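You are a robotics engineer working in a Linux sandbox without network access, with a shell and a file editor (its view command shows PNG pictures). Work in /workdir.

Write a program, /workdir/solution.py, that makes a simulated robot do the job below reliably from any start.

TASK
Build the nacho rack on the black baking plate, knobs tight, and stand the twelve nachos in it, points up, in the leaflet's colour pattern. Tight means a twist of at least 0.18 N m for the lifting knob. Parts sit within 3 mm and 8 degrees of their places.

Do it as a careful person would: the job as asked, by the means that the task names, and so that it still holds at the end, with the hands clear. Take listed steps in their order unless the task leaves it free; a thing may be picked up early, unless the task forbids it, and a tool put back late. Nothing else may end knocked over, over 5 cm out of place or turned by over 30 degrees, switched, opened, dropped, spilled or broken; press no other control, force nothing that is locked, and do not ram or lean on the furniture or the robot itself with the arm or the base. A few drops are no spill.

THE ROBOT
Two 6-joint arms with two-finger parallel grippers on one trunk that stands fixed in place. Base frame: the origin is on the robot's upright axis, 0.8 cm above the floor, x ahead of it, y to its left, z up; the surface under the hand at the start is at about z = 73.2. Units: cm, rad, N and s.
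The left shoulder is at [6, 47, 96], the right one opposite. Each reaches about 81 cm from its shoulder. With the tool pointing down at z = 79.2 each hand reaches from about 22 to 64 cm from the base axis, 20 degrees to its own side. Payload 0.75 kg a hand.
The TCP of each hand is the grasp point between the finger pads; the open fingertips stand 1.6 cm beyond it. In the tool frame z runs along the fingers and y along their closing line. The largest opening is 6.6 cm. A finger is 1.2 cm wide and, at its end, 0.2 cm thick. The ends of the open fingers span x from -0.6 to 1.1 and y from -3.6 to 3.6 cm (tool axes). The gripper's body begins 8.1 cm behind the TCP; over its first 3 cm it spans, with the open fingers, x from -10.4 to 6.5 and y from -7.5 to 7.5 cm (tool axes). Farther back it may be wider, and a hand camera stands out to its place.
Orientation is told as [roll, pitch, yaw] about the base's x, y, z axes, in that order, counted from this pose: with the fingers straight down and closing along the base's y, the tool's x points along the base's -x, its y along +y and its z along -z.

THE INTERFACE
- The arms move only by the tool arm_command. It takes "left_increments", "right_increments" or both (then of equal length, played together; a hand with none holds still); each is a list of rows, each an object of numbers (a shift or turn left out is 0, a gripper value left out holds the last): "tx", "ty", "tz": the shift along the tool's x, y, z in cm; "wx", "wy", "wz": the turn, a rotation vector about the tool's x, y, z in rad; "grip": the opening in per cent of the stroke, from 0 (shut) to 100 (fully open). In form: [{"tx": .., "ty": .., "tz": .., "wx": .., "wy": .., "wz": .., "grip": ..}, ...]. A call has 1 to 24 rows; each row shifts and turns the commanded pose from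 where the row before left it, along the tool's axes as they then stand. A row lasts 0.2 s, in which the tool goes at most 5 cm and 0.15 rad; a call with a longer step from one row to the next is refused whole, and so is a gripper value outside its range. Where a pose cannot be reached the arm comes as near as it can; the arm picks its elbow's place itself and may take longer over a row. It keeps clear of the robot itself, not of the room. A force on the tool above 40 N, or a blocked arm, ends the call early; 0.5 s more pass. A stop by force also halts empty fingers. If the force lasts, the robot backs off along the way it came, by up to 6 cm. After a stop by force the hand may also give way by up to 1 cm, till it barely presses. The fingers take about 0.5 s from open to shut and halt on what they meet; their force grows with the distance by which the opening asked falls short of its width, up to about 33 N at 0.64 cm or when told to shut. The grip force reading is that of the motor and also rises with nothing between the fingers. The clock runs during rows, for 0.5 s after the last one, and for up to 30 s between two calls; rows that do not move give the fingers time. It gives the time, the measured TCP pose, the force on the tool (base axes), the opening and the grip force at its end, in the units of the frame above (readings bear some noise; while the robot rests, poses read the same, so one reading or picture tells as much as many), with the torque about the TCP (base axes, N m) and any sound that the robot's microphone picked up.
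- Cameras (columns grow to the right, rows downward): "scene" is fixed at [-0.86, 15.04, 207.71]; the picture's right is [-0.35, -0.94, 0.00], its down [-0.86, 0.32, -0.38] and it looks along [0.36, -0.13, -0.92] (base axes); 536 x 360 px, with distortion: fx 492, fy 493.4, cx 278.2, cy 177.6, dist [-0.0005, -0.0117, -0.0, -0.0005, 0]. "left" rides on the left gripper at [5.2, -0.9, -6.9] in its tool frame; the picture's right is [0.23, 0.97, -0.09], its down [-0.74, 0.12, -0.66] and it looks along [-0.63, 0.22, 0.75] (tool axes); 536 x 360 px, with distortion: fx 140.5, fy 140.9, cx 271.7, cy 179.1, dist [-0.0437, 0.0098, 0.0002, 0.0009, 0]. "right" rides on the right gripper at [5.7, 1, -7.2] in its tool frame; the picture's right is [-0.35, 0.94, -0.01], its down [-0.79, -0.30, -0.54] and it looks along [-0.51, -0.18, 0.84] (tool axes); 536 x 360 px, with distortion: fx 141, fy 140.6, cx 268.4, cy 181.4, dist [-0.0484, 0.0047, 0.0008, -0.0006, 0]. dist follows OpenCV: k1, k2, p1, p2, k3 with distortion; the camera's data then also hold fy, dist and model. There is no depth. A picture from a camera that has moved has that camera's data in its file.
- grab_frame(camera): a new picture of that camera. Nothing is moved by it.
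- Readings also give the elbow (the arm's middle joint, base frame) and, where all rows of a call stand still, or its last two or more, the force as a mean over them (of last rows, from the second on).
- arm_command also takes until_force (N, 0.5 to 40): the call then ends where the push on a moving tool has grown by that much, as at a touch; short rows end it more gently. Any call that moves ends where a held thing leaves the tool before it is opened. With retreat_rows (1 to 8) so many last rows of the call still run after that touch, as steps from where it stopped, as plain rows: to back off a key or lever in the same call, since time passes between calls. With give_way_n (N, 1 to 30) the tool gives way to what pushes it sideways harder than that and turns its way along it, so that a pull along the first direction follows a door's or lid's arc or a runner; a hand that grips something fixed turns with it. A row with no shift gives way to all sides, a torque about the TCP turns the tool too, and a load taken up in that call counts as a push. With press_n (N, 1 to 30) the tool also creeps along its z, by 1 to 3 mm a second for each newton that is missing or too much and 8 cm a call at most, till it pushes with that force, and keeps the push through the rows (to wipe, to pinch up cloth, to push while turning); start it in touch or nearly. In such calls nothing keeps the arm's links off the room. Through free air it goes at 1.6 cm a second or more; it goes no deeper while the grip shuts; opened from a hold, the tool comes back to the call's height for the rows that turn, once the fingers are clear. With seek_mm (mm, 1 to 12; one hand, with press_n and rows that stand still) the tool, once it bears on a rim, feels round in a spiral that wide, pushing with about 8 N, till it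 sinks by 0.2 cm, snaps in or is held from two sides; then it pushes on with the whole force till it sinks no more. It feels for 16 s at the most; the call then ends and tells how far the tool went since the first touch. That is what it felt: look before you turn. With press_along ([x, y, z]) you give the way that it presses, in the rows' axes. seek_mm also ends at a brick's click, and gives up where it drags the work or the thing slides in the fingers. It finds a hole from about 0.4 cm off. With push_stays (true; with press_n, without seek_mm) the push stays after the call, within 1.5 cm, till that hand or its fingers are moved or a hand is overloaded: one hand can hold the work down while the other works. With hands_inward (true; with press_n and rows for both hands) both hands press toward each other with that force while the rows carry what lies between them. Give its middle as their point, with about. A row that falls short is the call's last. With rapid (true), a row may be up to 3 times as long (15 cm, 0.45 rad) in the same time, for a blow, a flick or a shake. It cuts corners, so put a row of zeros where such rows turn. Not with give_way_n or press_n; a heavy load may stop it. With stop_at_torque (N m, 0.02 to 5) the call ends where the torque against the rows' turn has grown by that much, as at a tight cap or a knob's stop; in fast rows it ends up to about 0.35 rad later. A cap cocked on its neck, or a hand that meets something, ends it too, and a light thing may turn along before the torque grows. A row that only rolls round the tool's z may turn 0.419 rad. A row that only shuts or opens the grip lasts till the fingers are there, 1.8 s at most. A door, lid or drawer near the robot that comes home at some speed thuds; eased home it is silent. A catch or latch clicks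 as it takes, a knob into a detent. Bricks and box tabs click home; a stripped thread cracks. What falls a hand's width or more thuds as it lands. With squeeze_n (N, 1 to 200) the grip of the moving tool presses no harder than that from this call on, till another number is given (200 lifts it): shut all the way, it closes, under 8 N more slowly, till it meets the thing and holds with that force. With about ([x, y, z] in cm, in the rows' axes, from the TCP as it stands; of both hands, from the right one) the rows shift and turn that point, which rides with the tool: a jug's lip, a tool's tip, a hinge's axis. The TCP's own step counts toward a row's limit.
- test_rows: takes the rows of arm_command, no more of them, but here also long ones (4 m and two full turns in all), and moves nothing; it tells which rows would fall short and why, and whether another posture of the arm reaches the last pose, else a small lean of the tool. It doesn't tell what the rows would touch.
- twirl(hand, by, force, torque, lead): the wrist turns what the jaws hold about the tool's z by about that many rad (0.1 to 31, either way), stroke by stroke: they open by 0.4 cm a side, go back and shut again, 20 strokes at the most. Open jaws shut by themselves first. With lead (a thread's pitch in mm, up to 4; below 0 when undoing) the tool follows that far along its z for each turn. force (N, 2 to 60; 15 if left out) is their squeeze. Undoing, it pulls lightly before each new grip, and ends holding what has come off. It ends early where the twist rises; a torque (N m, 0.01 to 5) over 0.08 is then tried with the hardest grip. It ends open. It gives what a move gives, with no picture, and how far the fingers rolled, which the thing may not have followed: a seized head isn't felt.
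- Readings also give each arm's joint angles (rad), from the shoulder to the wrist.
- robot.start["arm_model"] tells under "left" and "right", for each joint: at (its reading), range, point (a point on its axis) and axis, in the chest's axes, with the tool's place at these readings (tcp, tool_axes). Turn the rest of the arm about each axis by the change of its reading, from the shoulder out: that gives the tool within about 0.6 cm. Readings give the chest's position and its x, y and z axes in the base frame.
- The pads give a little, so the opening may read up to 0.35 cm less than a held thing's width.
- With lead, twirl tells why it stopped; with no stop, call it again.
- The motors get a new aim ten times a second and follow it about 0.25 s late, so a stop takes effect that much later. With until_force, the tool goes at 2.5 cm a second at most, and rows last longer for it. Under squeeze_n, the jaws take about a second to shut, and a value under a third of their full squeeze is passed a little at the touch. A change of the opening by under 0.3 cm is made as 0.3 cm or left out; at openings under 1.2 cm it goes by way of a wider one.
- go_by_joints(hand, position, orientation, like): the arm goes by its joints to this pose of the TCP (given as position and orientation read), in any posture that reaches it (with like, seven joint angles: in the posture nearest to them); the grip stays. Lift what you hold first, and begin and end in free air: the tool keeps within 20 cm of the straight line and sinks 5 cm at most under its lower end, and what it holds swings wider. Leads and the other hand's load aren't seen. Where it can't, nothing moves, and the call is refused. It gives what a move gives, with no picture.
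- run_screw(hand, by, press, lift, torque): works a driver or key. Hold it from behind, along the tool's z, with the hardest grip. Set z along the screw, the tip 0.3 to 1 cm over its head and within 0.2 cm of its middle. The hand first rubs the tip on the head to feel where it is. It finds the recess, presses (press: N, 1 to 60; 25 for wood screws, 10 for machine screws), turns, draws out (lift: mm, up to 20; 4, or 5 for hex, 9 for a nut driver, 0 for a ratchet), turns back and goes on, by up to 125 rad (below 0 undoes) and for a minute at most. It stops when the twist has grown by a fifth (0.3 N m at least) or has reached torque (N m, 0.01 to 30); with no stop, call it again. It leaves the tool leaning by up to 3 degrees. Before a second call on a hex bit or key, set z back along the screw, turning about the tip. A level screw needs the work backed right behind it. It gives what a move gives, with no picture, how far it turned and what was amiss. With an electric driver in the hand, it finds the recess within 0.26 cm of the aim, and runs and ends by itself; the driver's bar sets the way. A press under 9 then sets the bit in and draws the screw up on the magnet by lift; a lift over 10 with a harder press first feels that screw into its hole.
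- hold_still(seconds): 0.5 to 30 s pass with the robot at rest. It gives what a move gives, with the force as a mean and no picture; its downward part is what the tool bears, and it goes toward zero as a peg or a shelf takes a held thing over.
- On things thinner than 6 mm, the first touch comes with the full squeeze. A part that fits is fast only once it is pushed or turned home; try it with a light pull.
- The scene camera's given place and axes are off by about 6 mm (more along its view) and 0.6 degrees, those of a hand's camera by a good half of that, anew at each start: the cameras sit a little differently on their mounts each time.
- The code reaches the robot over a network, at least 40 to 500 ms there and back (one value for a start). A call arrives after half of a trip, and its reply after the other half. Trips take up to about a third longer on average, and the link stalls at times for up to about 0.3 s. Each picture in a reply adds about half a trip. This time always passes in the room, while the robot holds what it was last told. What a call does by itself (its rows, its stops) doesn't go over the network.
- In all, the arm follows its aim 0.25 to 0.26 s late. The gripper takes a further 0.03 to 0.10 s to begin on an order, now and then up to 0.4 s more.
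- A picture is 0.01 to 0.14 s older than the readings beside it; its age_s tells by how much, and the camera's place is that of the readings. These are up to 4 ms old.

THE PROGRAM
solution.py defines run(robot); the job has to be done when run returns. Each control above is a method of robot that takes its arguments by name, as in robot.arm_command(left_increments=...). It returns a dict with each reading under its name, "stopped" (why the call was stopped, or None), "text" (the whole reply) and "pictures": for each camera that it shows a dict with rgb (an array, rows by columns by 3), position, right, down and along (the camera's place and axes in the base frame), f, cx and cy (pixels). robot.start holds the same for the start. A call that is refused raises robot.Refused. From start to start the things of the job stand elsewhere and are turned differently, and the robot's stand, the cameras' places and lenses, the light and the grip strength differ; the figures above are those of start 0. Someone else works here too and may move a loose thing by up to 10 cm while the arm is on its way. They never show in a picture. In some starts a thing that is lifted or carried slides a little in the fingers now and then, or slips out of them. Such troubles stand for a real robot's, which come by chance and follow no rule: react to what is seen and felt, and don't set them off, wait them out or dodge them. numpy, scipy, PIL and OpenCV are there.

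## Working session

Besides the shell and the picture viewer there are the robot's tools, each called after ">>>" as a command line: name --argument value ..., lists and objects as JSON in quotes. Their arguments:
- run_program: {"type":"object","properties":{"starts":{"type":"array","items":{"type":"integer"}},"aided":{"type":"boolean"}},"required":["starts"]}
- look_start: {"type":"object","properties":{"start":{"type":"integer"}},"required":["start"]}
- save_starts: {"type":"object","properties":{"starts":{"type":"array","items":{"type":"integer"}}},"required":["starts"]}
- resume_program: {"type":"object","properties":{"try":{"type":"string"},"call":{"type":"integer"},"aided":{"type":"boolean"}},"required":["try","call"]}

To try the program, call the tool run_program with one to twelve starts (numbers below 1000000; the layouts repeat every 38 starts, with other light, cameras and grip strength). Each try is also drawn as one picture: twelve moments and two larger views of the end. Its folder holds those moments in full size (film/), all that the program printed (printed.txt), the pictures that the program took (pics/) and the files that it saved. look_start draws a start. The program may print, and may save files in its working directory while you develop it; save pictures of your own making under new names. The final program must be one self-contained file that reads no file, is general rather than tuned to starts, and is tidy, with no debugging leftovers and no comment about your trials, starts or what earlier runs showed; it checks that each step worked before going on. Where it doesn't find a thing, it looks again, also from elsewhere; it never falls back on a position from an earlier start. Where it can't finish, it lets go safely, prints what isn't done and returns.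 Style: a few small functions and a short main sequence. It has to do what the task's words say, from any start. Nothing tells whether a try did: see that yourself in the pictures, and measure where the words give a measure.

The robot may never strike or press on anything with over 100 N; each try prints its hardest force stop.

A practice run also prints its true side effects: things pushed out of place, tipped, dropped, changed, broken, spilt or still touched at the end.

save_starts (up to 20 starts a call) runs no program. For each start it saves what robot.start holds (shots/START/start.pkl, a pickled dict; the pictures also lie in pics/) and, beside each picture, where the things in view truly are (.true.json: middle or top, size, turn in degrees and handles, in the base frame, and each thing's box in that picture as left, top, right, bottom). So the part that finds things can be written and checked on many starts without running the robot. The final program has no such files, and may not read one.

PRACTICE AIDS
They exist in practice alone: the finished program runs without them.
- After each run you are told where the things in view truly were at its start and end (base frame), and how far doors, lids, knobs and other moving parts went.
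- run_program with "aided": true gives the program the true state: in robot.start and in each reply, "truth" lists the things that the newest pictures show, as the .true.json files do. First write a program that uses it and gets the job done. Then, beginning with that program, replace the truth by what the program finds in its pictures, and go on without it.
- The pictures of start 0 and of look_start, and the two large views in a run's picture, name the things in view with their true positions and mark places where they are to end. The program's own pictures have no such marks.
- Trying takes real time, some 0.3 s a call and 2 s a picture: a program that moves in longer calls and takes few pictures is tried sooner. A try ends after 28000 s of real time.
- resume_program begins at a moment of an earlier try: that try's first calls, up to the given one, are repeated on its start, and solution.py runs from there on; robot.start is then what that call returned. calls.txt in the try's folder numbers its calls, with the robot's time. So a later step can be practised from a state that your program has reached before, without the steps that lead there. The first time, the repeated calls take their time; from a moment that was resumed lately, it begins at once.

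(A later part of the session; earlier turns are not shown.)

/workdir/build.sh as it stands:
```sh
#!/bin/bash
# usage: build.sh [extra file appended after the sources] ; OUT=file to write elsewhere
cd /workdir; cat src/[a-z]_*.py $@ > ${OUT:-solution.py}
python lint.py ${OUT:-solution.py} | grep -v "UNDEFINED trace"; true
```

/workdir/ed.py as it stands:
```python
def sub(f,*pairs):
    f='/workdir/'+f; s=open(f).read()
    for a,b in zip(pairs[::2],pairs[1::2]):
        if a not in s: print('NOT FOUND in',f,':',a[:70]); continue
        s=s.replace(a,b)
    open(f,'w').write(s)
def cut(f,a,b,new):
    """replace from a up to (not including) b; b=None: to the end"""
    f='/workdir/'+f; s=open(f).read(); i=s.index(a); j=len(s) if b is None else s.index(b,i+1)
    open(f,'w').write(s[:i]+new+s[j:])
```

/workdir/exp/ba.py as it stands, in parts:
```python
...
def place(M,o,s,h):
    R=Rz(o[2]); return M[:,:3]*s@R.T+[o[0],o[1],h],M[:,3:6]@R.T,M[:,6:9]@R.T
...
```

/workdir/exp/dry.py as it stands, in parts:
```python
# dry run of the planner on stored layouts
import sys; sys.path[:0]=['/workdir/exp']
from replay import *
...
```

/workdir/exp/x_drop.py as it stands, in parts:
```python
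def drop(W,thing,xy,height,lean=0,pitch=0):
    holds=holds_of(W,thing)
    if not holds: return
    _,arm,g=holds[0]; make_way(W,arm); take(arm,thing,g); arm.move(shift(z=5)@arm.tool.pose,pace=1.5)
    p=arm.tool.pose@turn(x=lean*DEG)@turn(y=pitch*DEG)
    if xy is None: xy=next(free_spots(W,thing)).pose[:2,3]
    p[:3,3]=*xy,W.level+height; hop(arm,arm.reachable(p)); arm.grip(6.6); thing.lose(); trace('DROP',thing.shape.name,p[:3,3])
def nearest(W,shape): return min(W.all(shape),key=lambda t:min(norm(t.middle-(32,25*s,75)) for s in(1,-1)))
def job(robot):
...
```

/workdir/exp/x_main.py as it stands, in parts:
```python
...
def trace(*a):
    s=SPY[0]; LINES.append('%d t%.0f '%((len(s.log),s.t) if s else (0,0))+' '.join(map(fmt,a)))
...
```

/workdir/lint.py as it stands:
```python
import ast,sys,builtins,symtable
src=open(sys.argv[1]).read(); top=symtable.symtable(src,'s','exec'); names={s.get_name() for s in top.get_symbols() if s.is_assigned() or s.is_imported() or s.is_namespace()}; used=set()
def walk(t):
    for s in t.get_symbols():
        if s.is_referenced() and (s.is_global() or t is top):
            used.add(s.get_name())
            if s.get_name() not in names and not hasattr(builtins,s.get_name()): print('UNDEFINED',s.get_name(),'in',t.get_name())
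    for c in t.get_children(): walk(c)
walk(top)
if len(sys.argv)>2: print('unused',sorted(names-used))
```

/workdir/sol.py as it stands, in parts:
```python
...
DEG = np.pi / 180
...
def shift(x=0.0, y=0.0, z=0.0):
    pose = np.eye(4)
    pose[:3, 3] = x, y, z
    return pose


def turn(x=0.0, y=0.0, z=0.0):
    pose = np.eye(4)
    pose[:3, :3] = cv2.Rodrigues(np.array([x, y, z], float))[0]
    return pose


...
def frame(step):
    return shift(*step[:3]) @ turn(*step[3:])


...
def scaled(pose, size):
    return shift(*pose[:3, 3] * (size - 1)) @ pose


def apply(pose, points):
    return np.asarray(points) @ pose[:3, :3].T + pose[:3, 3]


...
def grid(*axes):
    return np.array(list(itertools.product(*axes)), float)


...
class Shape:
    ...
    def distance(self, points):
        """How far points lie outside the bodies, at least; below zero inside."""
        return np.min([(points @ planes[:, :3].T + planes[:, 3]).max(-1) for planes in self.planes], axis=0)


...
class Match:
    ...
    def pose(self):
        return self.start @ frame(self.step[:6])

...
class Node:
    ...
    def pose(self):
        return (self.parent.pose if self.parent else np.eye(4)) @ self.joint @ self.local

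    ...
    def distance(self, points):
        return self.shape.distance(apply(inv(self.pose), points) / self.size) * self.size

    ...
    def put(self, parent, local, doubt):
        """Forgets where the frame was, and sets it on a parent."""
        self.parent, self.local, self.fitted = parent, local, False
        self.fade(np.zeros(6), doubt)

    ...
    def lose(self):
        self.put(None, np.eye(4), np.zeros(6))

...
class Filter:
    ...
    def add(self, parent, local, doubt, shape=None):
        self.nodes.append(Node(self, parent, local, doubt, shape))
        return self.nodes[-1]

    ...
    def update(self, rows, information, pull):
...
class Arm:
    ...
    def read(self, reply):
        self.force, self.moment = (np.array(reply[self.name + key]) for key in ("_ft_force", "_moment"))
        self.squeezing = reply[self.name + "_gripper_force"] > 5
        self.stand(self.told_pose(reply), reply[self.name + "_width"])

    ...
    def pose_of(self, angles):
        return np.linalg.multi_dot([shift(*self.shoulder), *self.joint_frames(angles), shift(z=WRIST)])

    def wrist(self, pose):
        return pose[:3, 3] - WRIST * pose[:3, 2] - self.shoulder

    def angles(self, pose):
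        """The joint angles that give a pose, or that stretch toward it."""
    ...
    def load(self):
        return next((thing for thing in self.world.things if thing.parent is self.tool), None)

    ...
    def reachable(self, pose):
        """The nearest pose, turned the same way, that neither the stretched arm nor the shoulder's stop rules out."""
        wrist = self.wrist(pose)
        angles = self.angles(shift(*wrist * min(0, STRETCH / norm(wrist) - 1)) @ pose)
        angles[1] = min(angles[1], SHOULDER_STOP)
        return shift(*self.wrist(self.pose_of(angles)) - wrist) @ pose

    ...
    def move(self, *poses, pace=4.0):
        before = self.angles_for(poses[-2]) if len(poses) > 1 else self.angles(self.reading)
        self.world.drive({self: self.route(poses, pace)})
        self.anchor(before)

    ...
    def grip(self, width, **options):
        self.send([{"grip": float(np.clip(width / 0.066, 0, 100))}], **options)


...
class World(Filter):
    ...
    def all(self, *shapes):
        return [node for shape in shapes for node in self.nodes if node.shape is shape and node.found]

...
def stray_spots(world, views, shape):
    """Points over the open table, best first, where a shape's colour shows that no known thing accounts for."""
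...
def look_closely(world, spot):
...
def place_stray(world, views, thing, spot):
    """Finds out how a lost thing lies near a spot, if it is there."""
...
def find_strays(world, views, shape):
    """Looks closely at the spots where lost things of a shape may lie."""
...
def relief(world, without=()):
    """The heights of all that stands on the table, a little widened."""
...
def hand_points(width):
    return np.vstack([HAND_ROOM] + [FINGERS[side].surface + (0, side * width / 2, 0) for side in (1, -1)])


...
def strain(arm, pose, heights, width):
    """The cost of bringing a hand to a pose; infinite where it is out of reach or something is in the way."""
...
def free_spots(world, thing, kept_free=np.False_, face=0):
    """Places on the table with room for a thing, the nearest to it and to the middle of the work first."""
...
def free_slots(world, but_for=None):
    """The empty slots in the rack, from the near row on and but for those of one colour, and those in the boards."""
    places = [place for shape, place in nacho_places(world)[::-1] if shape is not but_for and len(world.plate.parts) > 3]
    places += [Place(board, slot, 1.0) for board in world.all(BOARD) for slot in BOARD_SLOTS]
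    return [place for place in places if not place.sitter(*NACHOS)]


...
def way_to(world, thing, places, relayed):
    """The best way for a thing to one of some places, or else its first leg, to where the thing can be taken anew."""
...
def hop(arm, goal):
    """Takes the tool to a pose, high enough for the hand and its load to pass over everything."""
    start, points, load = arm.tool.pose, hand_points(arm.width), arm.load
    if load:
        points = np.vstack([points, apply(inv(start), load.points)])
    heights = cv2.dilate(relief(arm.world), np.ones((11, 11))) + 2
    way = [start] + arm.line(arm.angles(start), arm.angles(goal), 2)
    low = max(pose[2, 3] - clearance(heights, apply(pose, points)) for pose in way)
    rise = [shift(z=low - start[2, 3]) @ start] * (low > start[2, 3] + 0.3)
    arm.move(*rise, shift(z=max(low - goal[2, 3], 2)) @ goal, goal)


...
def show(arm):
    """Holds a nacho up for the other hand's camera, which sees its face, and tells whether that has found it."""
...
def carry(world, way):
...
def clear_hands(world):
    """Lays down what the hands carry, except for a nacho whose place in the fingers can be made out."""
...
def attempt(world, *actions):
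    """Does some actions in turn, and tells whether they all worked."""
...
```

>>> run_program --starts '[1,4,9,12]' --aided true

```text
start 1: the program ran to its end; ended at 2 s after 2 calls; force stops 0; side effects: none; picture: runs/020_start1/film.png
truly, at the start (base frame, cm): baking plate middle [54.6, -0.2, 77.0], turned -81.0 degrees; slotted rail middle [28.5, 16.4, 75.6], turned -85.0 degrees; slotted rail middle [33.8, -11.1, 75.6], turned -97.0 degrees; slotted rail middle [36.2, 14.3, 75.6], turned 100.0 degrees; slotted rail middle [40.3, -9.9, 75.6], turned 82.0 degrees; clamp bar middle [41.1, 44.8, 75.2], turned -3.0 degrees; clamp bar middle [42.0, -27.7, 75.2], turned -75.0 degrees; spinach nacho middle [56.7, -27.1, 77.6], turned -87.0 degrees; spinach nacho middle [60.8, -26.8, 77.6], turned -87.0 degrees; spinach nacho middle [49.5, 28.7, 77.6], turned 98.0 degrees; spinach nacho middle [64.9, -26.6, 77.6], turned 93.0 degrees; beetroot nacho middle [50.5, 21.4, 77.6], turned 98.0 degrees; beetroot nacho middle [45.5, 28.1, 77.6], turned -82.0 degrees; beetroot nacho middle [46.5, 20.8, 77.6], turned 99.0 degrees; beetroot nacho middle [53.5, 29.3, 77.6], turned 99.0 degrees; corn nacho middle [64.4, -19.2, 77.6], turned 94.0 degrees
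truly, at the end (base frame, cm): baking plate middle [54.6, -0.2, 77.0], turned -81.0 degrees; slotted rail middle [28.5, 16.4, 75.6], turned -85.0 degrees; slotted rail middle [33.8, -11.1, 75.6], turned -97.0 degrees; slotted rail middle [36.2, 14.3, 75.6], turned 100.0 degrees; slotted rail middle [40.3, -9.9, 75.6], turned 82.0 degrees; clamp bar middle [41.1, 44.8, 75.2], turned -3.0 degrees; clamp bar middle [42.0, -27.7, 75.2], turned -75.0 degrees; spinach nacho middle [56.7, -27.1, 77.6], turned -87.0 degrees; spinach nacho middle [60.8, -26.8, 77.6], turned -87.0 degrees; spinach nacho middle [49.5, 28.7, 77.6], turned 98.0 degrees; spinach nacho middle [64.9, -26.6, 77.6], turned 93.0 degrees; beetroot nacho middle [50.5, 21.4, 77.6], turned 98.0 degrees; beetroot nacho middle [45.5, 28.1, 77.6], turned -82.0 degrees; beetroot nacho middle [46.5, 20.8, 77.6], turned 99.0 degrees; beetroot nacho middle [53.5, 29.3, 77.6], turned 99.0 degrees; corn nacho middle [64.4, -19.2, 77.6], turned 94.0 degrees
EXC TypeError("can't multiply sequence by non-int of type 'numpy.bool'")
calls 2 t 2 cpu 0

start 4: the program ran to its end; ended at 2 s after 2 calls; force stops 0; side effects: none; picture: runs/020_start4/film.png
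truly, at the start (base frame, cm): baking plate middle [57.6, -0.5, 76.6], turned 102.0 degrees; slotted rail middle [29.6, 10.9, 75.1], turned 107.0 degrees; slotted rail middle [43.3, -1.0, 75.1], turned 104.0 degrees; slotted rail middle [36.4, 8.8, 75.1], turned -79.0 degrees; slotted rail middle [37.7, -19.0, 75.1], turned -75.0 degrees; clamp bar middle [47.1, 40.9, 74.7], turned -149.0 degrees; clamp bar middle [47.2, -37.0, 74.7], turned -66.0 degrees; spinach nacho middle [50.2, 27.0, 77.2], turned -92.0 degrees; spinach nacho middle [45.6, 19.5, 77.2], turned 88.0 degrees; spinach nacho middle [71.8, -22.3, 77.2], turned -106.0 degrees; spinach nacho middle [69.5, -29.7, 77.2], turned -106.0 degrees; beetroot nacho middle [49.9, 19.3, 77.2], turned 88.0 degrees; beetroot nacho middle [54.2, 19.1, 77.2], turned 88.0 degrees; beetroot nacho middle [63.5, -19.8, 77.2], turned 73.0 degrees; beetroot nacho middle [54.5, 26.9, 77.2], turned 87.0 degrees; corn nacho middle [67.7, -21.0, 77.2], turned -107.0 degrees
truly, at the end (base frame, cm): baking plate middle [57.6, -0.5, 76.6], turned 102.0 degrees; slotted rail middle [29.6, 10.9, 75.1], turned 107.0 degrees; slotted rail middle [43.3, -1.0, 75.1], turned 104.0 degrees; slotted rail middle [36.4, 8.8, 75.1], turned -79.0 degrees; slotted rail middle [37.7, -19.0, 75.1], turned -75.0 degrees; clamp bar middle [47.1, 40.9, 74.7], turned -149.0 degrees; clamp bar middle [47.2, -37.0, 74.7], turned -66.0 degrees; spinach nacho middle [50.2, 27.0, 77.2], turned -92.0 degrees; spinach nacho middle [45.6, 19.5, 77.2], turned 88.0 degrees; spinach nacho middle [71.8, -22.3, 77.2], turned -106.0 degrees; spinach nacho middle [69.5, -29.7, 77.2], turned -106.0 degrees; beetroot nacho middle [49.9, 19.3, 77.2], turned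 88.0 degrees; beetroot nacho middle [54.2, 19.1, 77.2], turned 88.0 degrees; beetroot nacho middle [63.5, -19.8, 77.2], turned 73.0 degrees; beetroot nacho middle [54.5, 26.9, 77.2], turned 87.0 degrees; corn nacho middle [67.7, -21.0, 77.2], turned -107.0 degrees
EXC TypeError("can't multiply sequence by non-int of type 'numpy.bool'")
calls 2 t 2 cpu 0

start 9: the program ran to its end; ended at 2 s after 2 calls; force stops 0; side effects: none; picture: runs/020_start9/film.png
truly, at the start (base frame, cm): baking plate middle [48.8, 13.5, 75.2], turned -72.0 degrees; slotted rail middle [27.8, 16.4, 73.8], turned -79.0 degrees; slotted rail middle [36.1, 3.3, 73.8], turned 93.0 degrees; slotted rail middle [31.0, 23.0, 73.8], turned -83.0 degrees; slotted rail middle [30.8, -11.9, 73.8], turned 92.0 degrees; clamp bar middle [33.8, 42.0, 73.4], turned 72.0 degrees; clamp bar middle [37.5, -18.6, 73.4], turned -164.0 degrees; spinach nacho middle [54.4, -14.2, 75.8], turned -75.0 degrees; spinach nacho middle [56.5, 36.0, 75.8], turned 113.0 degrees; spinach nacho middle [46.1, 39.7, 75.8], turned -69.0 degrees; spinach nacho middle [48.9, 32.9, 75.8], turned 113.0 degrees; beetroot nacho middle [52.7, 34.5, 75.8], turned 113.0 degrees; beetroot nacho middle [48.8, -8.0, 75.8], turned 105.0 degrees; beetroot nacho middle [50.4, -15.2, 75.8], turned -77.0 degrees; beetroot nacho middle [53.6, 42.8, 75.8], turned 111.0 degrees; corn nacho middle [49.9, 41.2, 75.8], turned 111.0 degrees
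truly, at the end (base frame, cm): baking plate middle [48.8, 13.5, 75.2], turned -72.0 degrees; slotted rail middle [27.8, 16.4, 73.8], turned -79.0 degrees; slotted rail middle [36.1, 3.3, 73.8], turned 93.0 degrees; slotted rail middle [31.0, 23.0, 73.8], turned -83.0 degrees; slotted rail middle [30.8, -11.9, 73.8], turned 92.0 degrees; clamp bar middle [33.8, 42.0, 73.4], turned 72.0 degrees; clamp bar middle [37.5, -18.6, 73.4], turned -164.0 degrees; spinach nacho middle [54.4, -14.2, 75.8], turned -75.0 degrees; spinach nacho middle [56.5, 36.0, 75.8], turned 113.0 degrees; spinach nacho middle [46.1, 39.7, 75.8], turned -69.0 degrees; spinach nacho middle [48.9, 32.9, 75.8], turned 113.0 degrees; beetroot nacho middle [52.7, 34.5, 75.8], turned 113.0 degrees; beetroot nacho middle [48.8, -8.0, 75.8], turned 105.0 degrees; beetroot nacho middle [50.4, -15.2, 75.8], turned -77.0 degrees; beetroot nacho middle [53.6, 42.8, 75.8], turned 111.0 degrees; corn nacho middle [49.9, 41.2, 75.8], turned 111.0 degrees
EXC TypeError("can't multiply sequence by non-int of type 'numpy.bool'")
calls 2 t 2 cpu 0

start 12: the program ran to its end; ended at 2 s after 2 calls; force stops 0; side effects: none; picture: runs/020_start12/film.png
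truly, at the start (base frame, cm): baking plate middle [53.8, 7.4, 76.5], turned -100.0 degrees; slotted rail middle [32.3, 23.1, 75.2], turned -107.0 degrees; slotted rail middle [30.2, -1.2, 75.2], turned -103.0 degrees; slotted rail middle [37.6, 20.9, 75.2], turned -93.0 degrees; slotted rail middle [37.7, -1.9, 75.2], turned -89.0 degrees; clamp bar middle [39.8, 49.9, 74.8], turned -21.0 degrees; clamp bar middle [33.1, -16.5, 74.8], turned 87.0 degrees; spinach nacho middle [47.6, 29.9, 77.0], turned 56.0 degrees; spinach nacho middle [49.0, -14.0, 77.0], turned -113.0 degrees; spinach nacho middle [57.9, 31.3, 77.0], turned 56.0 degrees; spinach nacho middle [52.5, -15.5, 77.0], turned -113.0 degrees; beetroot nacho middle [50.8, 27.8, 77.0], turned 56.0 degrees; beetroot nacho middle [54.0, 25.6, 77.0], turned 56.0 degrees; beetroot nacho middle [56.0, -17.1, 77.0], turned -113.0 degrees; beetroot nacho middle [53.3, -23.4, 77.0], turned -113.0 degrees; corn nacho middle [46.2, -20.4, 77.0], turned 68.0 degrees
truly, at the end (base frame, cm): baking plate middle [53.8, 7.4, 76.5], turned -100.0 degrees; slotted rail middle [32.3, 23.1, 75.2], turned -107.0 degrees; slotted rail middle [30.2, -1.2, 75.2], turned -103.0 degrees; slotted rail middle [37.6, 20.9, 75.2], turned -93.0 degrees; slotted rail middle [37.7, -1.9, 75.2], turned -89.0 degrees; clamp bar middle [39.8, 49.9, 74.8], turned -21.0 degrees; clamp bar middle [33.1, -16.5, 74.8], turned 87.0 degrees; spinach nacho middle [47.6, 29.9, 77.0], turned 56.0 degrees; spinach nacho middle [49.0, -14.0, 77.0], turned -113.0 degrees; spinach nacho middle [57.9, 31.3, 77.0], turned 56.0 degrees; spinach nacho middle [52.5, -15.5, 77.0], turned -113.0 degrees; beetroot nacho middle [50.8, 27.8, 77.0],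 turned 56.0 degrees; beetroot nacho middle [54.0, 25.6, 77.0], turned 56.0 degrees; beetroot nacho middle [56.0, -17.1, 77.0], turned -113.0 degrees; beetroot nacho middle [53.3, -23.4, 77.0], turned -113.0 degrees; corn nacho middle [46.2, -20.4, 77.0], turned 68.0 degrees
EXC TypeError("can't multiply sequence by non-int of type 'numpy.bool'")
calls 2 t 2 cpu 0
```

```bash
cd /workdir && python - <<'E'
from ed import *
sub('src/j_skills.py','''    rise = [shift(z=low - start[2, 3]) @ start] * (low > start[2, 3] + 0.3)''','''    rise = [shift(z=low - start[2, 3]) @ start] if low > start[2, 3] + 0.3 else []''')
E
cat > exp/mock.py <<'E'
# ideal kinematic robot (with backlash) for exercising the motion code offline; pictures are blank
import sys; sys.path[:0]=['/workdir/exp']; ARGS=sys.argv[1:]; sys.argv=sys.argv[:1]
exec(open('/workdir/exp/dry.py').read().split('OUT=[]')[0])
from scipy.spatial.transform import Rotation as Ro
from scipy.spatial import cKDTree
class Mock:
    class Refused(Exception): pass
    def __init__(s,W):
        s.W=W; s.start=W.robot.start; s.cmd={a:a.reading for a in W.arms}; s.q={a:a.angles(a.reading) for a in W.arms}; s.w={a:6.6 for a in W.arms}; s.t=0; s.notes=set()
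    def grab_frame(s,camera):
        a=s.W.arms[camera=='right']; P=a.pose_of(s.q[a])@a.mount; p=s.start['pictures'][camera]; s.t+=.5
        return dict(pictures={camera:dict(p,rgb=p['rgb']*0,position=P[:3,3],right=P[:3,0],down=P[:3,1],along=P[:3,2])})
    def note(s,*a):
        k=(a[0],sys._getframe(5).f_code.co_name,sys._getframe(6).f_code.co_name)
        if k not in s.notes: s.notes.add(k); print('   NOTE',k[1:],*a)
    def arm_command(s,**kw):
        r=dict(stopped=None); n=max(len(kw.get(a.name+'_increments',[])) for a in s.W.arms); s.t+=.9+.2*n; assert 0<n<=24
        for k in range(n):
            for a in s.W.arms:
                for row in kw.get(a.name+'_increments',[])[k:k+1]:
                    st=np.array([row.get(x,0) for x in('tx','ty','tz','wx','wy','wz')],float)
                    if np.linalg.norm(st[:3])>5 or np.linalg.norm(st[3:])>(.419 if 'wx' not in row else .15): raise s.Refused('long row %s'%st)
                    s.cmd[a]=s.cmd[a]@S.frame(st); q=a.angles(s.cmd[a])
                    if abs(q-s.q[a]).max()>.6 or abs(q[3::2]).max()>3.05 or q[4]>2.19 or q[4]<.15: s.note('joint',a.name,s.q[a],q)
                    q=q+S.SAG; s.q[a]=np.clip(s.q[a],q-S.BACKLASH,q+S.BACKLASH)
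                    if 'grip' in row:
                        line=S.apply(a.tool.pose,S.grid((0,.3,.7),np.arange(-3.3,3.3,.02),(.3,1,1.5)))
                        w=[np.ptp((S.apply(np.linalg.inv(a.tool.pose),line[m]))[:,1]) for t in s.W.things for m in [t.distance(line)<0] if m.any()]
                        s.w[a]=max([row['grip']*.066]+[min(x,1.8 if 1.9<x<2.2 else 9) for x in w])
            P=[a.pose_of(s.q[a]) for a in s.W.arms]
            if np.linalg.norm((P[0]-P[1])[:3,3])<30:
                H=[S.apply(p,S.hand_points(round(s.w[a],1))) for p,a in zip(P,s.W.arms)]; d=cKDTree(H[0]).query(H[1],distance_upper_bound=1)[0].min()
                if d<.4: s.note('hands',d,P[0][:3,3],P[1][:3,3])
        for a in s.W.arms:
            P=a.pose_of(s.q[a]); h=a.name
            r.update({h+'_position':P[:3,3],h+'_orientation':Ro.from_matrix(P[:3,:3]*(-1,1,-1)).as_euler('xyz'),h+'_ft_force':[0,0,0],h+'_moment':[0,0,.4],h+'_width':s.w[a],h+'_gripper_force':0})
        if 'stop_at_torque' in kw: r['stopped']='torque'
        return r
def mock(n):
    W=load(n); W.robot=Mock(W); return W
S.check_present=lambda *a:None
if __name__=='__main__':
    for n in map(int,ARGS):
        W=mock(n); t0=time.time(); ok=S.attempt(W,S.back_off,S.clear_hands,S.build,S.tidy,S.back_off,S.clear_hands); print(n,ok,'sim %.0f cpu %.0f'%(W.robot.t,time.time()-t0),flush=True)
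E
cat > /tmp/t2.py <<'E'
import sys; sys.path[:0]=['/workdir/exp']
from mock import *
exec(open('/workdir/exp/x_drop.py').read(),S.__dict__)
W=mock(1); S.clear_hands(W); S.drop(W,S.nearest(W,S.RAIL),None,8,lean=50); S.drop(W,S.nearest(W,S.KNOB),None,7,pitch=45)
for shape,face in((S.GREEN,1),(S.RAIL,1),(S.RAIL,2),(S.KNOB,1),(S.KNOB,3),(S.KNOB,2),(S.BAR,1)):
    W=mock(1); S.clear_hands(W); t=W.all(shape)[0]; sp=next(S.free_spots(W,t,face=face)); t.put(W.table,sp.local@sp.way_round,np.zeros(6)); t0=time.time()
    V=S.look_closely(W,t.middle); print(shape.name,face,t.middle,[v.arm.name[0] for v in V],W.robot.t)
    for k in range(4):
        if t.upright and not t.held: break
        way=S.way_to(W,t,S.free_slots(W) if shape in S.NACHOS else list(S.itertools.islice(S.free_spots(W,t),4)),True); S.carry(W,way); print('  ',way.cost,way.arm.name,way.place and way.place.pose[:3,3],W.robot.t)
        if t.held and shape in S.NACHOS: print(S.show(way.arm.other))
    spot=t.middle; t.lose(); S.place_stray(W,V,t,spot); S.find_strays(W,V,shape) if 0 else list(S.stray_spots(W,V,shape))
E
OUT=sol.py ./build.sh; (python exp/mock.py 1 > /tmp/m1.txt 2>&1 &) ; python /tmp/t2.py; cat /tmp/m1.txt
```

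```text
   NOTE ('hop', 'drop') joint left [-0.87  0.85  1.02 -0.29  1.93 -0.36] [-0.94  1.18  0.39 -0.36  2.31 -0.5 ]
   NOTE ('drop', '<module>') joint left [-0.93  1.18  0.4  -0.34  2.28 -0.48] [-0.94  1.19  0.4  -0.34  2.28 -0.48]
green nacho 1 [30.   -0.25 74.72] ['l', 'r', 'r', 'r', 'r'] 37.0Traceback (most recent call last):
  File "/tmp/t2.py", line 10, in <module>
    way=S.way_to(W,t,S.free_slots(W) if shape in S.NACHOS else list(S.itertools.islice(S.free_spots(W,t),4)),True); S.carry(W,way); print('  ',way.cost,way.arm.name,way.place and way.place.pose[:3,3],W.robot.t)
                                                                                                                    ~~~~~~~^^^^^^^
  File "/workdir/sol.py", line 1715, in carry
    take(arm, thing, grasp)
    ~~~~^^^^^^^^^^^^^^^^^^^
  File "/workdir/sol.py", line 1567, in take
    check_grip(arm, thing)
    ~~~~~~~~~~^^^^^^^^^^^^
  File "/workdir/sol.py", line 1529, in check_grip
    raise Trouble(f"the {thing.shape.name} is not in the {arm.name} hand")
sol.Trouble: the green nacho is not in the right hand
```

```bash
cd /workdir && sed -i 's/S.grid((0,.3,.7),np.arange(-3.3,3.3,.02),(.3,1,1.5))/S.grid((0,.15,.3,.7),np.arange(-3.3,3.3,.03),(.3,.9,1.05,1.2,1.35,1.5))/' exp/mock.py && python - <<'E'
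from ed import *
cut('exp/x_drop.py',"    p=arm.tool.pose@turn","def nearest","""    if xy is None: xy=next(s.pose[:2,3] for s in free_spots(W,thing) if all(norm(s.pose[:2,3]-u)>14 for u in USED))
    USED.append(xy); H=relief(W); P=[shift(*xy,W.level+height)@scaled(arm.tool.pose,0)@turn(x=s*lean*DEG)@turn(y=s*pitch*DEG) for s in(1,-1)]
    p=min(P,key=lambda p:min(strain(arm,p,H,6.6),50)+norm(arm.wrist(p))/10)
    hop(arm,arm.reachable(p)); arm.grip(6.6); thing.lose(); trace('DROP',thing.shape.name,p[:3,3]); arm.move(shift(z=5)@arm.tool.pose)
USED=[]
""")
E
python /tmp/t2.py; cat /tmp/m1.txt
```

```text
green nacho 1 [30.   -0.25 74.72] ['l', 'r', 'r', 'r', 'r'] 37.0
   4.707095616343938 right None 86.69999999999997
False
   0.055734947705565946 left [49.5  28.42 75.12] 116.49999999999991
rail 1 [ 32.82 -10.    75.53] ['r', 'r', 'r', 'r', 'r'] 30.700000000000003
   2.4781854865611903 left None 70.90000000000003
   0.04730521844374527 right [ 32.  -10.   74.6] 85.89999999999999
rail 2 [ 32.   -10.    75.42] ['r', 'r', 'r', 'r', 'r'] 30.700000000000003
   2.8246335914677876 left None 80.7
   0.018099922609784127 right [ 32.  -10.   74.6] 96.09999999999995
knob 1 [ 46.57 -20.    75.92] ['r', 'r', 'r', 'r', 'r'] 32.300000000000004
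   4.372631617048658 right [ 46.  -20.   74.6] 66.80000000000003
knob 3 [ 45.43 -20.    75.92] ['r', 'r', 'r', 'r', 'r'] 32.300000000000004
   20.79977411432521 right [ 48.  -20.   74.6] 64.80000000000003
   4.375320587428325 right [ 46.  -20.   74.6] 102.79999999999994
knob 2 [ 46.   -20.    76.04] ['r', 'r', 'r', 'r', 'r'] 32.300000000000004
   4.319858212197863 right None 78.89999999999999
   0.00013588856273956472 left [30.   0.  74.6] 96.99999999999994
bar 1 [ 40.11 -26.4   75.53] ['r', 'r', 'r', 'r', 'r'] 32.300000000000004
   2.488356317085935 right None 72.70000000000003
   0.054956698617140226 left [40.  20.  74.6] 87.29999999999998
1 True sim 921 cpu 15
```

```bash
cd /workdir && ./build.sh exp/x_main.py exp/x_drop.py
```

```text
(no output)
```

>>> run_program --starts '[1,4,9]' --aided true

```text
start 1: the program ran to its end; ended at 860 s after 453 calls; force stops 0; side effects: nr knob1 on the floor; picture: runs/021_start1/film.png
truly, at the start (base frame, cm): baking plate middle [54.6, -0.2, 77.0], turned -81.0 degrees; slotted rail middle [28.5, 16.4, 75.6], turned -85.0 degrees; slotted rail middle [33.8, -11.1, 75.6], turned -97.0 degrees; slotted rail middle [36.2, 14.3, 75.6], turned 100.0 degrees; slotted rail middle [40.3, -9.9, 75.6], turned 82.0 degrees; clamp bar middle [41.1, 44.8, 75.2], turned -3.0 degrees; clamp bar middle [42.0, -27.7, 75.2], turned -75.0 degrees; spinach nacho middle [56.7, -27.1, 77.6], turned -87.0 degrees; spinach nacho middle [60.8, -26.8, 77.6], turned -87.0 degrees; spinach nacho middle [49.5, 28.7, 77.6], turned 98.0 degrees; spinach nacho middle [64.9, -26.6, 77.6], turned 93.0 degrees; beetroot nacho middle [50.5, 21.4, 77.6], turned 98.0 degrees; beetroot nacho middle [45.5, 28.1, 77.6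], turned -82.0 degrees; beetroot nacho middle [46.5, 20.8, 77.6], turned 99.0 degrees; beetroot nacho middle [53.5, 29.3, 77.6], turned 99.0 degrees; corn nacho middle [64.4, -19.2, 77.6], turned 94.0 degrees
truly, at the end (base frame, cm): baking plate middle [54.6, -0.2, 77.0], turned -81.0 degrees; slotted rail middle [26.4, 16.1, 75.6], turned -82.0 degrees; slotted rail middle [33.8, -11.1, 75.6], turned -97.0 degrees; slotted rail middle [36.2, 14.3, 75.6], turned 100.0 degrees; slotted rail middle [40.3, -9.9, 75.6], turned 82.0 degrees; clamp bar middle [41.1, 44.8, 75.2], turned -3.0 degrees; clamp bar middle [42.0, -27.7, 75.2], turned -75.0 degrees; spinach nacho middle [56.7, -27.1, 77.6], turned -87.0 degrees; spinach nacho middle [60.8, -26.8, 77.6], turned -87.0 degrees; spinach nacho middle [46.2, 29.7, 76.6], turned 95.0 degrees; spinach nacho middle [64.9, -26.6, 77.6], turned 93.0 degrees; beetroot nacho middle [51.2, 22.0, 77.6], turned 95.0 degrees; beetroot nacho middle [46.9, 21.8, 77.6], turned 95.0 degrees; beetroot nacho middle [54.5, 29.7, 77.6], turned 96.0 degrees; corn nacho middle [64.4, -19.2, 77.6], turned 94.0 degrees; corn nacho middle [60.3, -19.5, 77.6], turned -86.0 degrees
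Trouble: the red nacho does not go into its place
Trouble: no way yellow nacho
calls 453 t 860 cpu 91

start 4: the program ran to its end; ended at 652 s after 396 calls; force stops 0; side effects: none; picture: runs/021_start4/film.png
truly, at the start (base frame, cm): baking plate middle [57.6, -0.5, 76.6], turned 102.0 degrees; slotted rail middle [29.6, 10.9, 75.1], turned 107.0 degrees; slotted rail middle [43.3, -1.0, 75.1], turned 104.0 degrees; slotted rail middle [36.4, 8.8, 75.1], turned -79.0 degrees; slotted rail middle [37.7, -19.0, 75.1], turned -75.0 degrees; clamp bar middle [47.1, 40.9, 74.7], turned -149.0 degrees; clamp bar middle [47.2, -37.0, 74.7], turned -66.0 degrees; spinach nacho middle [50.2, 27.0, 77.2], turned -92.0 degrees; spinach nacho middle [45.6, 19.5, 77.2], turned 88.0 degrees; spinach nacho middle [71.8, -22.3, 77.2], turned -106.0 degrees; spinach nacho middle [69.5, -29.7, 77.2], turned -106.0 degrees; beetroot nacho middle [49.9, 19.3, 77.2], turned 88.0 degrees; beetroot nacho middle [54.2, 19.1, 77.2], turned 88.0 degrees; beetroot nacho middle [63.5, -19.8, 77.2], turned 73.0 degrees; beetroot nacho middle [54.5, 26.9, 77.2], turned 87.0 degrees; corn nacho middle [67.7, -21.0, 77.2], turned -107.0 degrees
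truly, at the end (base frame, cm): baking plate middle [57.6, -0.5, 76.6], turned 102.0 degrees; slotted rail middle [28.2, 17.5, 75.1], turned 107.0 degrees; slotted rail middle [43.3, -1.0, 75.1], turned 104.0 degrees; slotted rail middle [36.4, 8.8, 75.1], turned -79.0 degrees; slotted rail middle [39.9, -18.0, 75.1], turned -78.0 degrees; clamp bar middle [47.1, 40.9, 74.7], turned -149.0 degrees; clamp bar middle [47.2, -37.0, 74.7], turned -66.0 degrees; spinach nacho middle [50.2, 26.3, 77.2], turned -94.0 degrees; spinach nacho middle [31.5, 5.9, 75.9], turned -167.0 degrees; spinach nacho middle [71.8, -22.3, 77.2], turned -106.0 degrees; spinach nacho middle [69.5, -29.7, 77.2], turned -106.0 degrees; beetroot nacho middle [45.5, 19.1, 77.2], turned 86.0 degrees; beetroot nacho middle [53.7, 18.2, 77.2], turned 86.0 degrees; beetroot nacho middle [63.5, -19.8, 77.2], turned 73.0 degrees; beetroot nacho middle [54.5, 26.1, 77.2], turned 86.0 degrees; corn nacho middle [67.7, -21.0, 77.2], turned -107.0 degrees
Trouble: stopped in row 13 (left hand): the held thing left the tool; the commanded pose is now the measured one
calls 396 t 652 cpu 74

start 9: the program ran to its end; ended at 805 s after 416 calls; force stops 0; side effects: none; picture: runs/021_start9/film.png
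truly, at the start (base frame, cm): baking plate middle [48.8, 13.5, 75.2], turned -72.0 degrees; slotted rail middle [27.8, 16.4, 73.8], turned -79.0 degrees; slotted rail middle [36.1, 3.3, 73.8], turned 93.0 degrees; slotted rail middle [31.0, 23.0, 73.8], turned -83.0 degrees; slotted rail middle [30.8, -11.9, 73.8], turned 92.0 degrees; clamp bar middle [33.8, 42.0, 73.4], turned 72.0 degrees; clamp bar middle [37.5, -18.6, 73.4], turned -164.0 degrees; spinach nacho middle [54.4, -14.2, 75.8], turned -75.0 degrees; spinach nacho middle [56.5, 36.0, 75.8], turned 113.0 degrees; spinach nacho middle [46.1, 39.7, 75.8], turned -69.0 degrees; spinach nacho middle [48.9, 32.9, 75.8], turned 113.0 degrees; beetroot nacho middle [52.7, 34.5, 75.8], turned 113.0 degrees; beetroot nacho middle [48.8, -8.0, 75.8], turned 105.0 degrees; beetroot nacho middle [50.4, -15.2, 75.8], turned -77.0 degrees; beetroot nacho middle [53.6, 42.8, 75.8], turned 111.0 degrees; corn nacho middle [49.9, 41.2, 75.8], turned 111.0 degrees
truly, at the end (base frame, cm): baking plate middle [48.8, 13.5, 75.2], turned -72.0 degrees; slotted rail middle [27.8, 16.4, 73.8], turned -79.0 degrees; slotted rail middle [36.1, 3.3, 73.8], turned 93.0 degrees; slotted rail middle [32.0, 25.8, 73.8], turned -83.0 degrees; slotted rail middle [30.8, -11.9, 73.8], turned 92.0 degrees; clamp bar middle [33.8, 42.0, 73.4], turned 72.0 degrees; clamp bar middle [37.5, -18.6, 73.4], turned -164.0 degrees; spinach nacho middle [54.4, -14.2, 75.8], turned -76.0 degrees; spinach nacho middle [56.5, 36.1, 75.8], turned 113.0 degrees; spinach nacho middle [46.2, 39.7, 75.8], turned -67.0 degrees; spinach nacho middle [38.6, 0.2, 74.1], turned 99.0 degrees; beetroot nacho middle [52.7, 34.4, 75.8], turned 113.0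 degrees; beetroot nacho middle [48.7, -8.0, 75.8], turned 103.0 degrees; beetroot nacho middle [41.3, -0.9, 73.5], turned 144.0 degrees; beetroot nacho middle [53.7, 42.9, 75.8], turned 113.0 degrees; corn nacho middle [50.0, 37.5, 74.6], turned 133.0 degrees
Trouble: the rail is not where it was
Trouble: no way bar
Trouble: stopped in row 23 (left hand): the held thing left the tool; the commanded pose is now the measured one
Trouble: the green nacho is not where it was
calls 416 t 806 cpu 149
```

```bash
cd /workdir; for s in 1 4 9; do echo == $s; grep "DROP\|FOUND\|SPOT\|STRAY\|CARRY\|TROUBLE\|!!\| grip \| left \|shown" runs/021_start$s/trace.txt | sed 's/; the commanded pose.*//' | cut -c1-170; done
```

```text
== 1
40 t68 FOUND (1 2 4 2 2 4 4 4) 1.03
52 t90 grip 0.11 [0.03 0.00 -0.02 -0.00 -0.60 0.00]
55 t97 DROP green nacho [42.00 8.00 86.61]
67 t112 grip 0.14 [-0.01 0.00 -0.03 -0.00 -0.24 0.00]
70 t118 DROP yellow nacho [50.04 24.92 86.60]
82 t133 grip 0.14 [-0.08 -0.00 0.00 -0.00 -0.39 0.00]
85 t140 DROP red nacho [51.42 -0.58 85.61]
98 t157 grip 2.48 [0.10 -0.00 -0.02 -0.00 -0.50 -0.00]
101 t165 DROP knob [30.00 0.00 81.61]
113 t181 grip 1.66 [0.10 -0.00 0.06 -0.00 -0.27 -0.00]
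116 t188 DROP rail [30.00 16.00 82.64]
156 t255 FOUND (1 2 3 2 1 3 3 3) 1.02
156 t255 SPOT rail [69.00 12.80 77.63] 0.96
156 t255 STRAY rail False
156 t255 SPOT rail [72.30 -4.60 77.63] 0.95
156 t255 STRAY rail False
156 t255 SPOT knob [46.20 1.10 75.03] 0.65
170 t306 STRAY knob False
170 t306 SPOT knob [45.00 -1.60 79.63] 0.30
183 t344 STRAY knob False
183 t344 SPOT red nacho [48.00 0.20 75.05] 0.48
195 t382 STRAY red nacho ([46.16 1.80 75.67] [0.03 -1.00 -0.00])
195 t382 SPOT red nacho [76.20 -18.10 79.65] 0.25
195 t382 SPOT green nacho [39.00 6.80 76.26] 0.84
206 t411 STRAY green nacho ([39.57 6.23 75.63] [-0.54 0.78 -0.32])
206 t411 SPOT yellow nacho [65.10 -28.30 75.07] 0.57
214 t436 STRAY yellow nacho ([64.97 -26.72 74.58] [0.19 0.41 -0.89])
214 t436 SPOT yellow nacho [60.90 -29.20 76.27] 0.54
240 t481 FOUND (1 2 3 2 1 4 4 4) 1.02
240 t481 SPOT rail [69.30 13.70 77.65] 0.97
240 t481 STRAY rail False
240 t481 SPOT rail [72.00 -4.60 77.65] 0.96
240 t481 STRAY rail False
240 t481 CARRY red nacho [46.14 -0.46 75.52] to None left 5.12 [0.06 -1.91 2.24] [0.34 0.94 0.00]
253 t528 grip 4.46 [0.04 0.00 -0.18 0.00 -0.28 -0.00]
268 t552 grip 0.14 [0.05 -0.00 0.07 -0.00 0.46 0.00]
273 t561 CARRY red nacho [34.12 -0.09 92.00] to None right 5.53 [1.83 -0.01 1.29] [-0.98 0.00 0.18]
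286 t586 grip 0.14 [0.10 0.00 0.00 0.00 0.40 0.00]
291 t596 CARRY red nacho [35.10 -1.93 90.94] to [45.52 27.87 75.19] left 0.05 [-0.54 -0.09 3.80] [0.16 0.03 -0.99]
332 t670 TROUBLE the red nacho does not go into its place
334 t674 CARRY red nacho [45.44 27.67 83.42] to [32.00 6.00 74.68] left 0.34 [-0.56 -0.04 3.55] [0.22 0.00 -0.98]
347 t689 left 0.17 [-0.07 -0.15 0.00 0.00 0.00 0.10]
350 t696 CARRY green nacho [38.29 8.00 76.30] to None left 8.24 [0.54 1.93 1.10] [0.25 -0.87 0.43]
363 t716 grip 4.18 [0.10 0.00 -0.22 0.00 0.14 0.00]
389 t754 grip 0.11 [-0.34 0.00 0.07 -0.00 0.56 0.00]
394 t763 CARRY green nacho [33.82 3.08 90.64] to None right 5.43 [0.15 -0.11 2.91] [0.01 0.00 -1.00]
408 t788 grip 0.11 [0.01 0.00 0.10 0.00 -0.04 0.00]
413 t798 CARRY green nacho [34.02 1.49 90.62] to [45.69 27.71 75.20] left 0.05 [-2.31 -0.03 0.71] [0.94 0.01 0.35]
447 t849 left 0.00 [-0.00 -0.00 0.00 0.00 0.00 0.00]
447 t849 TROUBLE no way yellow nacho
== 4
40 t58 FOUND (1 2 4 2 2 4 4 4) 1.08
51 t76 grip 0.12 [0.07 0.00 0.09 -0.00 -0.54 -0.00]
54 t81 DROP green nacho [40.00 16.00 86.27]
66 t92 grip 0.12 [0.04 -0.00 0.11 -0.00 -0.48 -0.00]
69 t98 DROP yellow nacho [50.06 23.11 86.27]
80 t108 grip 0.12 [0.02 0.00 0.10 -0.00 -0.56 0.00]
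83 t114 DROP red nacho [54.64 -0.70 85.28]
95 t126 grip 2.64 [-0.06 -0.00 0.01 0.00 -0.70 0.00]
98 t132 DROP knob [34.00 -4.00 81.21]
111 t149 grip 1.76 [-0.03 -0.00 0.05 0.00 -0.53 0.00]
114 t156 DROP rail [40.00 -18.00 82.18]
154 t213 FOUND (1 2 4 2 1 3 3 3) 1.07
154 t213 SPOT knob [30.00 -3.40 75.82] 0.84
165 t240 STRAY knob ([30.44 -3.75 75.57] [0.03 -1.00 0.00])
165 t240 SPOT knob [45.00 -0.70 75.82] 0.64
165 t240 SPOT red nacho [45.00 -0.70 75.82] 0.87
179 t280 STRAY red nacho ([44.70 -0.61 75.75] [0.00 0.82 0.58])
179 t280 SPOT red nacho [76.50 -9.10 79.22] 0.39
179 t280 SPOT green nacho [38.70 16.10 74.62] 0.88
190 t304 STRAY green nacho ([39.48 16.79 74.57] [-0.02 -1.00 -0.00])
190 t304 SPOT yellow nacho [52.50 23.90 75.84] 0.80
201 t330 STRAY yellow nacho False
201 t330 SPOT yellow nacho [47.70 22.10 79.24] 0.70
212 t352 STRAY yellow nacho False
238 t391 FOUND (1 2 4 2 2 4 4 3) 1.07
238 t391 SPOT yellow nacho [52.20 23.60 75.85] 0.84
249 t422 STRAY yellow nacho False
249 t422 SPOT yellow nacho [48.00 24.50 77.25] 0.52
260 t446 STRAY yellow nacho False
260 t446 CARRY knob [31.45 -4.85 75.64] to None right 5.26 [-0.00 -0.85 2.27] [0.00 0.94 0.34]
272 t463 grip 2.64 [0.03 0.00 0.08 0.00 -0.41 -0.00]
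287 t484 grip 2.64 [0.04 -0.00 0.04 0.00 -0.12 0.00]
292 t491 CARRY knob [34.24 -1.86 91.13] to [34.00 -4.00 74.27] left 0.28 [0.10 -0.01 3.14] [0.17 0.00 -0.99]
304 t505 left 0.18 [-0.17 0.07 0.00 0.00 0.00 30.76]
304 t505 CARRY red nacho [46.56 -0.13 74.41] to None left 8.07 [-0.69 1.92 1.36] [0.25 -0.87 -0.43]
316 t520 grip 4.72 [-0.01 -0.00 -0.21 -0.00 0.78 0.00]
331 t539 grip 0.12 [-0.01 0.00 -0.00 -0.00 0.09 0.00]
336 t547 CARRY red nacho [36.41 -0.36 91.61] to None right 6.04 [1.06 -0.01 0.33] [-0.64 -0.00 0.77]
350 t569 grip 0.12 [0.09 0.00 0.04 0.00 1.11 0.00]
355 t578 CARRY red nacho [36.15 -0.63 92.10] to [45.38 18.99 74.84] left 0.09 [-1.99 -0.00 0.29] [0.93 0.01 0.36]
374 t611 left 0.00 [-0.00 0.00 0.00 0.00 0.00 -0.00]
374 t611 CARRY green nacho [38.29 14.76 74.45] to None left 4.41 [0.71 -1.71 1.39] [-0.00 1.00 0.00]
389 t637 grip 4.44 [-0.02 0.00 -0.28 0.00 0.23 -0.00]
391 t644 !! stopped in row 13 (left hand): the held thing left the tool
391 t644 TROUBLE stopped in row 13 (left hand): the held thing left the tool
== 9
40 t54 FOUND (1 2 4 1 1 4 4 4) 1.02
40 t54 SPOT bar [61.20 23.60 73.51] 0.95
48 t87 STRAY bar False
48 t87 SPOT bar [68.40 -9.40 78.11] 0.95
48 t87 STRAY bar False
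48 t87 SPOT knob [66.00 -18.10 76.13] 0.81
57 t116 STRAY knob ([66.61 -17.87 74.77] [0.00 0.00 1.00])
57 t116 SPOT knob [63.30 -17.20 78.13] 0.38
83 t152 FOUND (1 2 4 1 1 4 4 4) 1.02
83 t152 SPOT bar [60.90 25.10 73.55] 0.97
92 t186 STRAY bar False
92 t186 SPOT bar [65.70 -9.70 76.15] 0.96
92 t186 STRAY bar ([65.03 -4.91 73.73] [-0.03 0.73 -0.69])
92 t186 SPOT knob [66.30 -18.10 76.14] 0.82
101 t216 STRAY knob ([66.60 -17.85 74.73] [0.00 -0.00 1.00])
101 t216 SPOT knob [68.70 -16.00 73.54] 0.41
112 t228 grip 0.11 [0.03 -0.00 0.05 -0.00 -0.39 -0.00]
115 t234 DROP green nacho [40.00 2.00 85.14]
128 t247 grip 0.11 [0.07 -0.00 0.02 -0.00 -0.12 0.00]
131 t252 DROP yellow nacho [50.90 38.55 85.14]
143 t266 grip 0.13 [-0.06 -0.00 -0.06 0.00 -0.32 0.00]
146 t272 DROP red nacho [45.88 13.79 84.14]
162 t290 grip 2.51 [0.07 0.00 0.01 0.00 -0.74 -0.00]
165 t296 DROP knob [38.00 30.00 80.15]
169 t302 TROUBLE the rail is not where it was
211 t357 FOUND (1 2 3 1 0 3 3 3) 1.02
211 t357 SPOT rail [66.60 -9.40 76.16] 0.96
211 t357 STRAY rail False
211 t357 SPOT rail [61.20 23.00 73.56] 0.94
219 t390 STRAY rail False
219 t390 SPOT bar [66.60 -9.70 76.16] 0.96
219 t390 STRAY bar ([65.10 -4.90 73.69] [-0.01 0.71 -0.70])
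219 t390 SPOT bar [60.90 24.80 73.56] 0.96
219 t390 SPOT knob [66.30 -17.80 76.16] 0.82
228 t422 STRAY knob ([66.62 -17.77 74.77] [0.03 -0.02 1.00])
228 t422 SPOT knob [42.30 32.60 74.76] 0.71
239 t443 STRAY knob ([42.28 32.22 74.33] [0.42 -0.84 0.35])
239 t443 SPOT knob [69.60 -17.80 73.56] 0.41
239 t443 SPOT red nacho [38.10 8.60 73.58] 0.46
250 t467 STRAY red nacho ([38.45 8.72 73.33] [0.00 1.00 0.00])
250 t467 SPOT red nacho [65.70 -5.50 78.18] 0.27
250 t467 SPOT green nacho [38.10 1.10 74.78] 0.89
262 t497 STRAY green nacho ([38.69 1.67 74.08] [-0.50 -0.81 -0.30])
262 t497 SPOT yellow nacho [54.30 -11.50 74.78] 0.31
274 t524 STRAY yellow nacho False
274 t524 SPOT yellow nacho [56.10 -15.40 73.58] 0.26
286 t550 STRAY yellow nacho False
312 t586 FOUND (1 2 3 1 1 4 4 3) 1.02
312 t586 SPOT rail [66.00 -9.10 76.17] 0.97
312 t586 STRAY rail False
312 t586 SPOT rail [60.90 25.10 73.57] 0.94
321 t631 STRAY rail False
321 t631 SPOT bar [66.00 -9.10 76.17] 0.97
321 t631 STRAY bar ([64.92 -4.89 73.85] [-0.03 -0.70 0.71])
321 t631 SPOT bar [60.90 25.10 73.57] 0.96
321 t631 SPOT knob [66.30 -17.80 76.17] 0.82
330 t665 STRAY knob ([66.54 -17.79 74.80] [0.00 0.00 1.00])
330 t665 SPOT knob [68.40 -15.70 73.57] 0.41
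330 t665 SPOT yellow nacho [54.30 -11.50 74.77] 0.29
342 t694 STRAY yellow nacho False
342 t694 SPOT yellow nacho [55.20 -15.70 74.77] 0.26
354 t719 STRAY yellow nacho False
354 t719 TROUBLE no way bar
358 t724 CARRY knob [42.44 30.85 73.86] to [42.00 -10.00 73.17] left 2.60 [0.22 -0.38 3.11] [-0.32 0.56 -0.77]
371 t739 grip 2.51 [-0.01 -0.00 -0.04 0.00 1.13 0.00]
385 t756 left 0.22 [0.21 0.07 0.00 0.00 0.00 -88.96]
385 t756 CARRY red nacho [39.88 10.39 73.29] to None left 4.95 [-0.68 1.72 1.33] [-0.00 -1.00 0.00]
400 t774 grip 4.48 [-0.03 -0.00 -0.32 -0.00 -0.06 0.00]
402 t782 !! stopped in row 23 (left hand): the held thing left the tool
402 t782 TROUBLE stopped in row 23 (left hand): the held thing left the tool
407 t789 CARRY green nacho [37.62 -0.22 74.66] to None right 8.15 [0.54 -1.93 1.10] [0.25 0.87 0.43]
410 t796 TROUBLE the green nacho is not where it was
```

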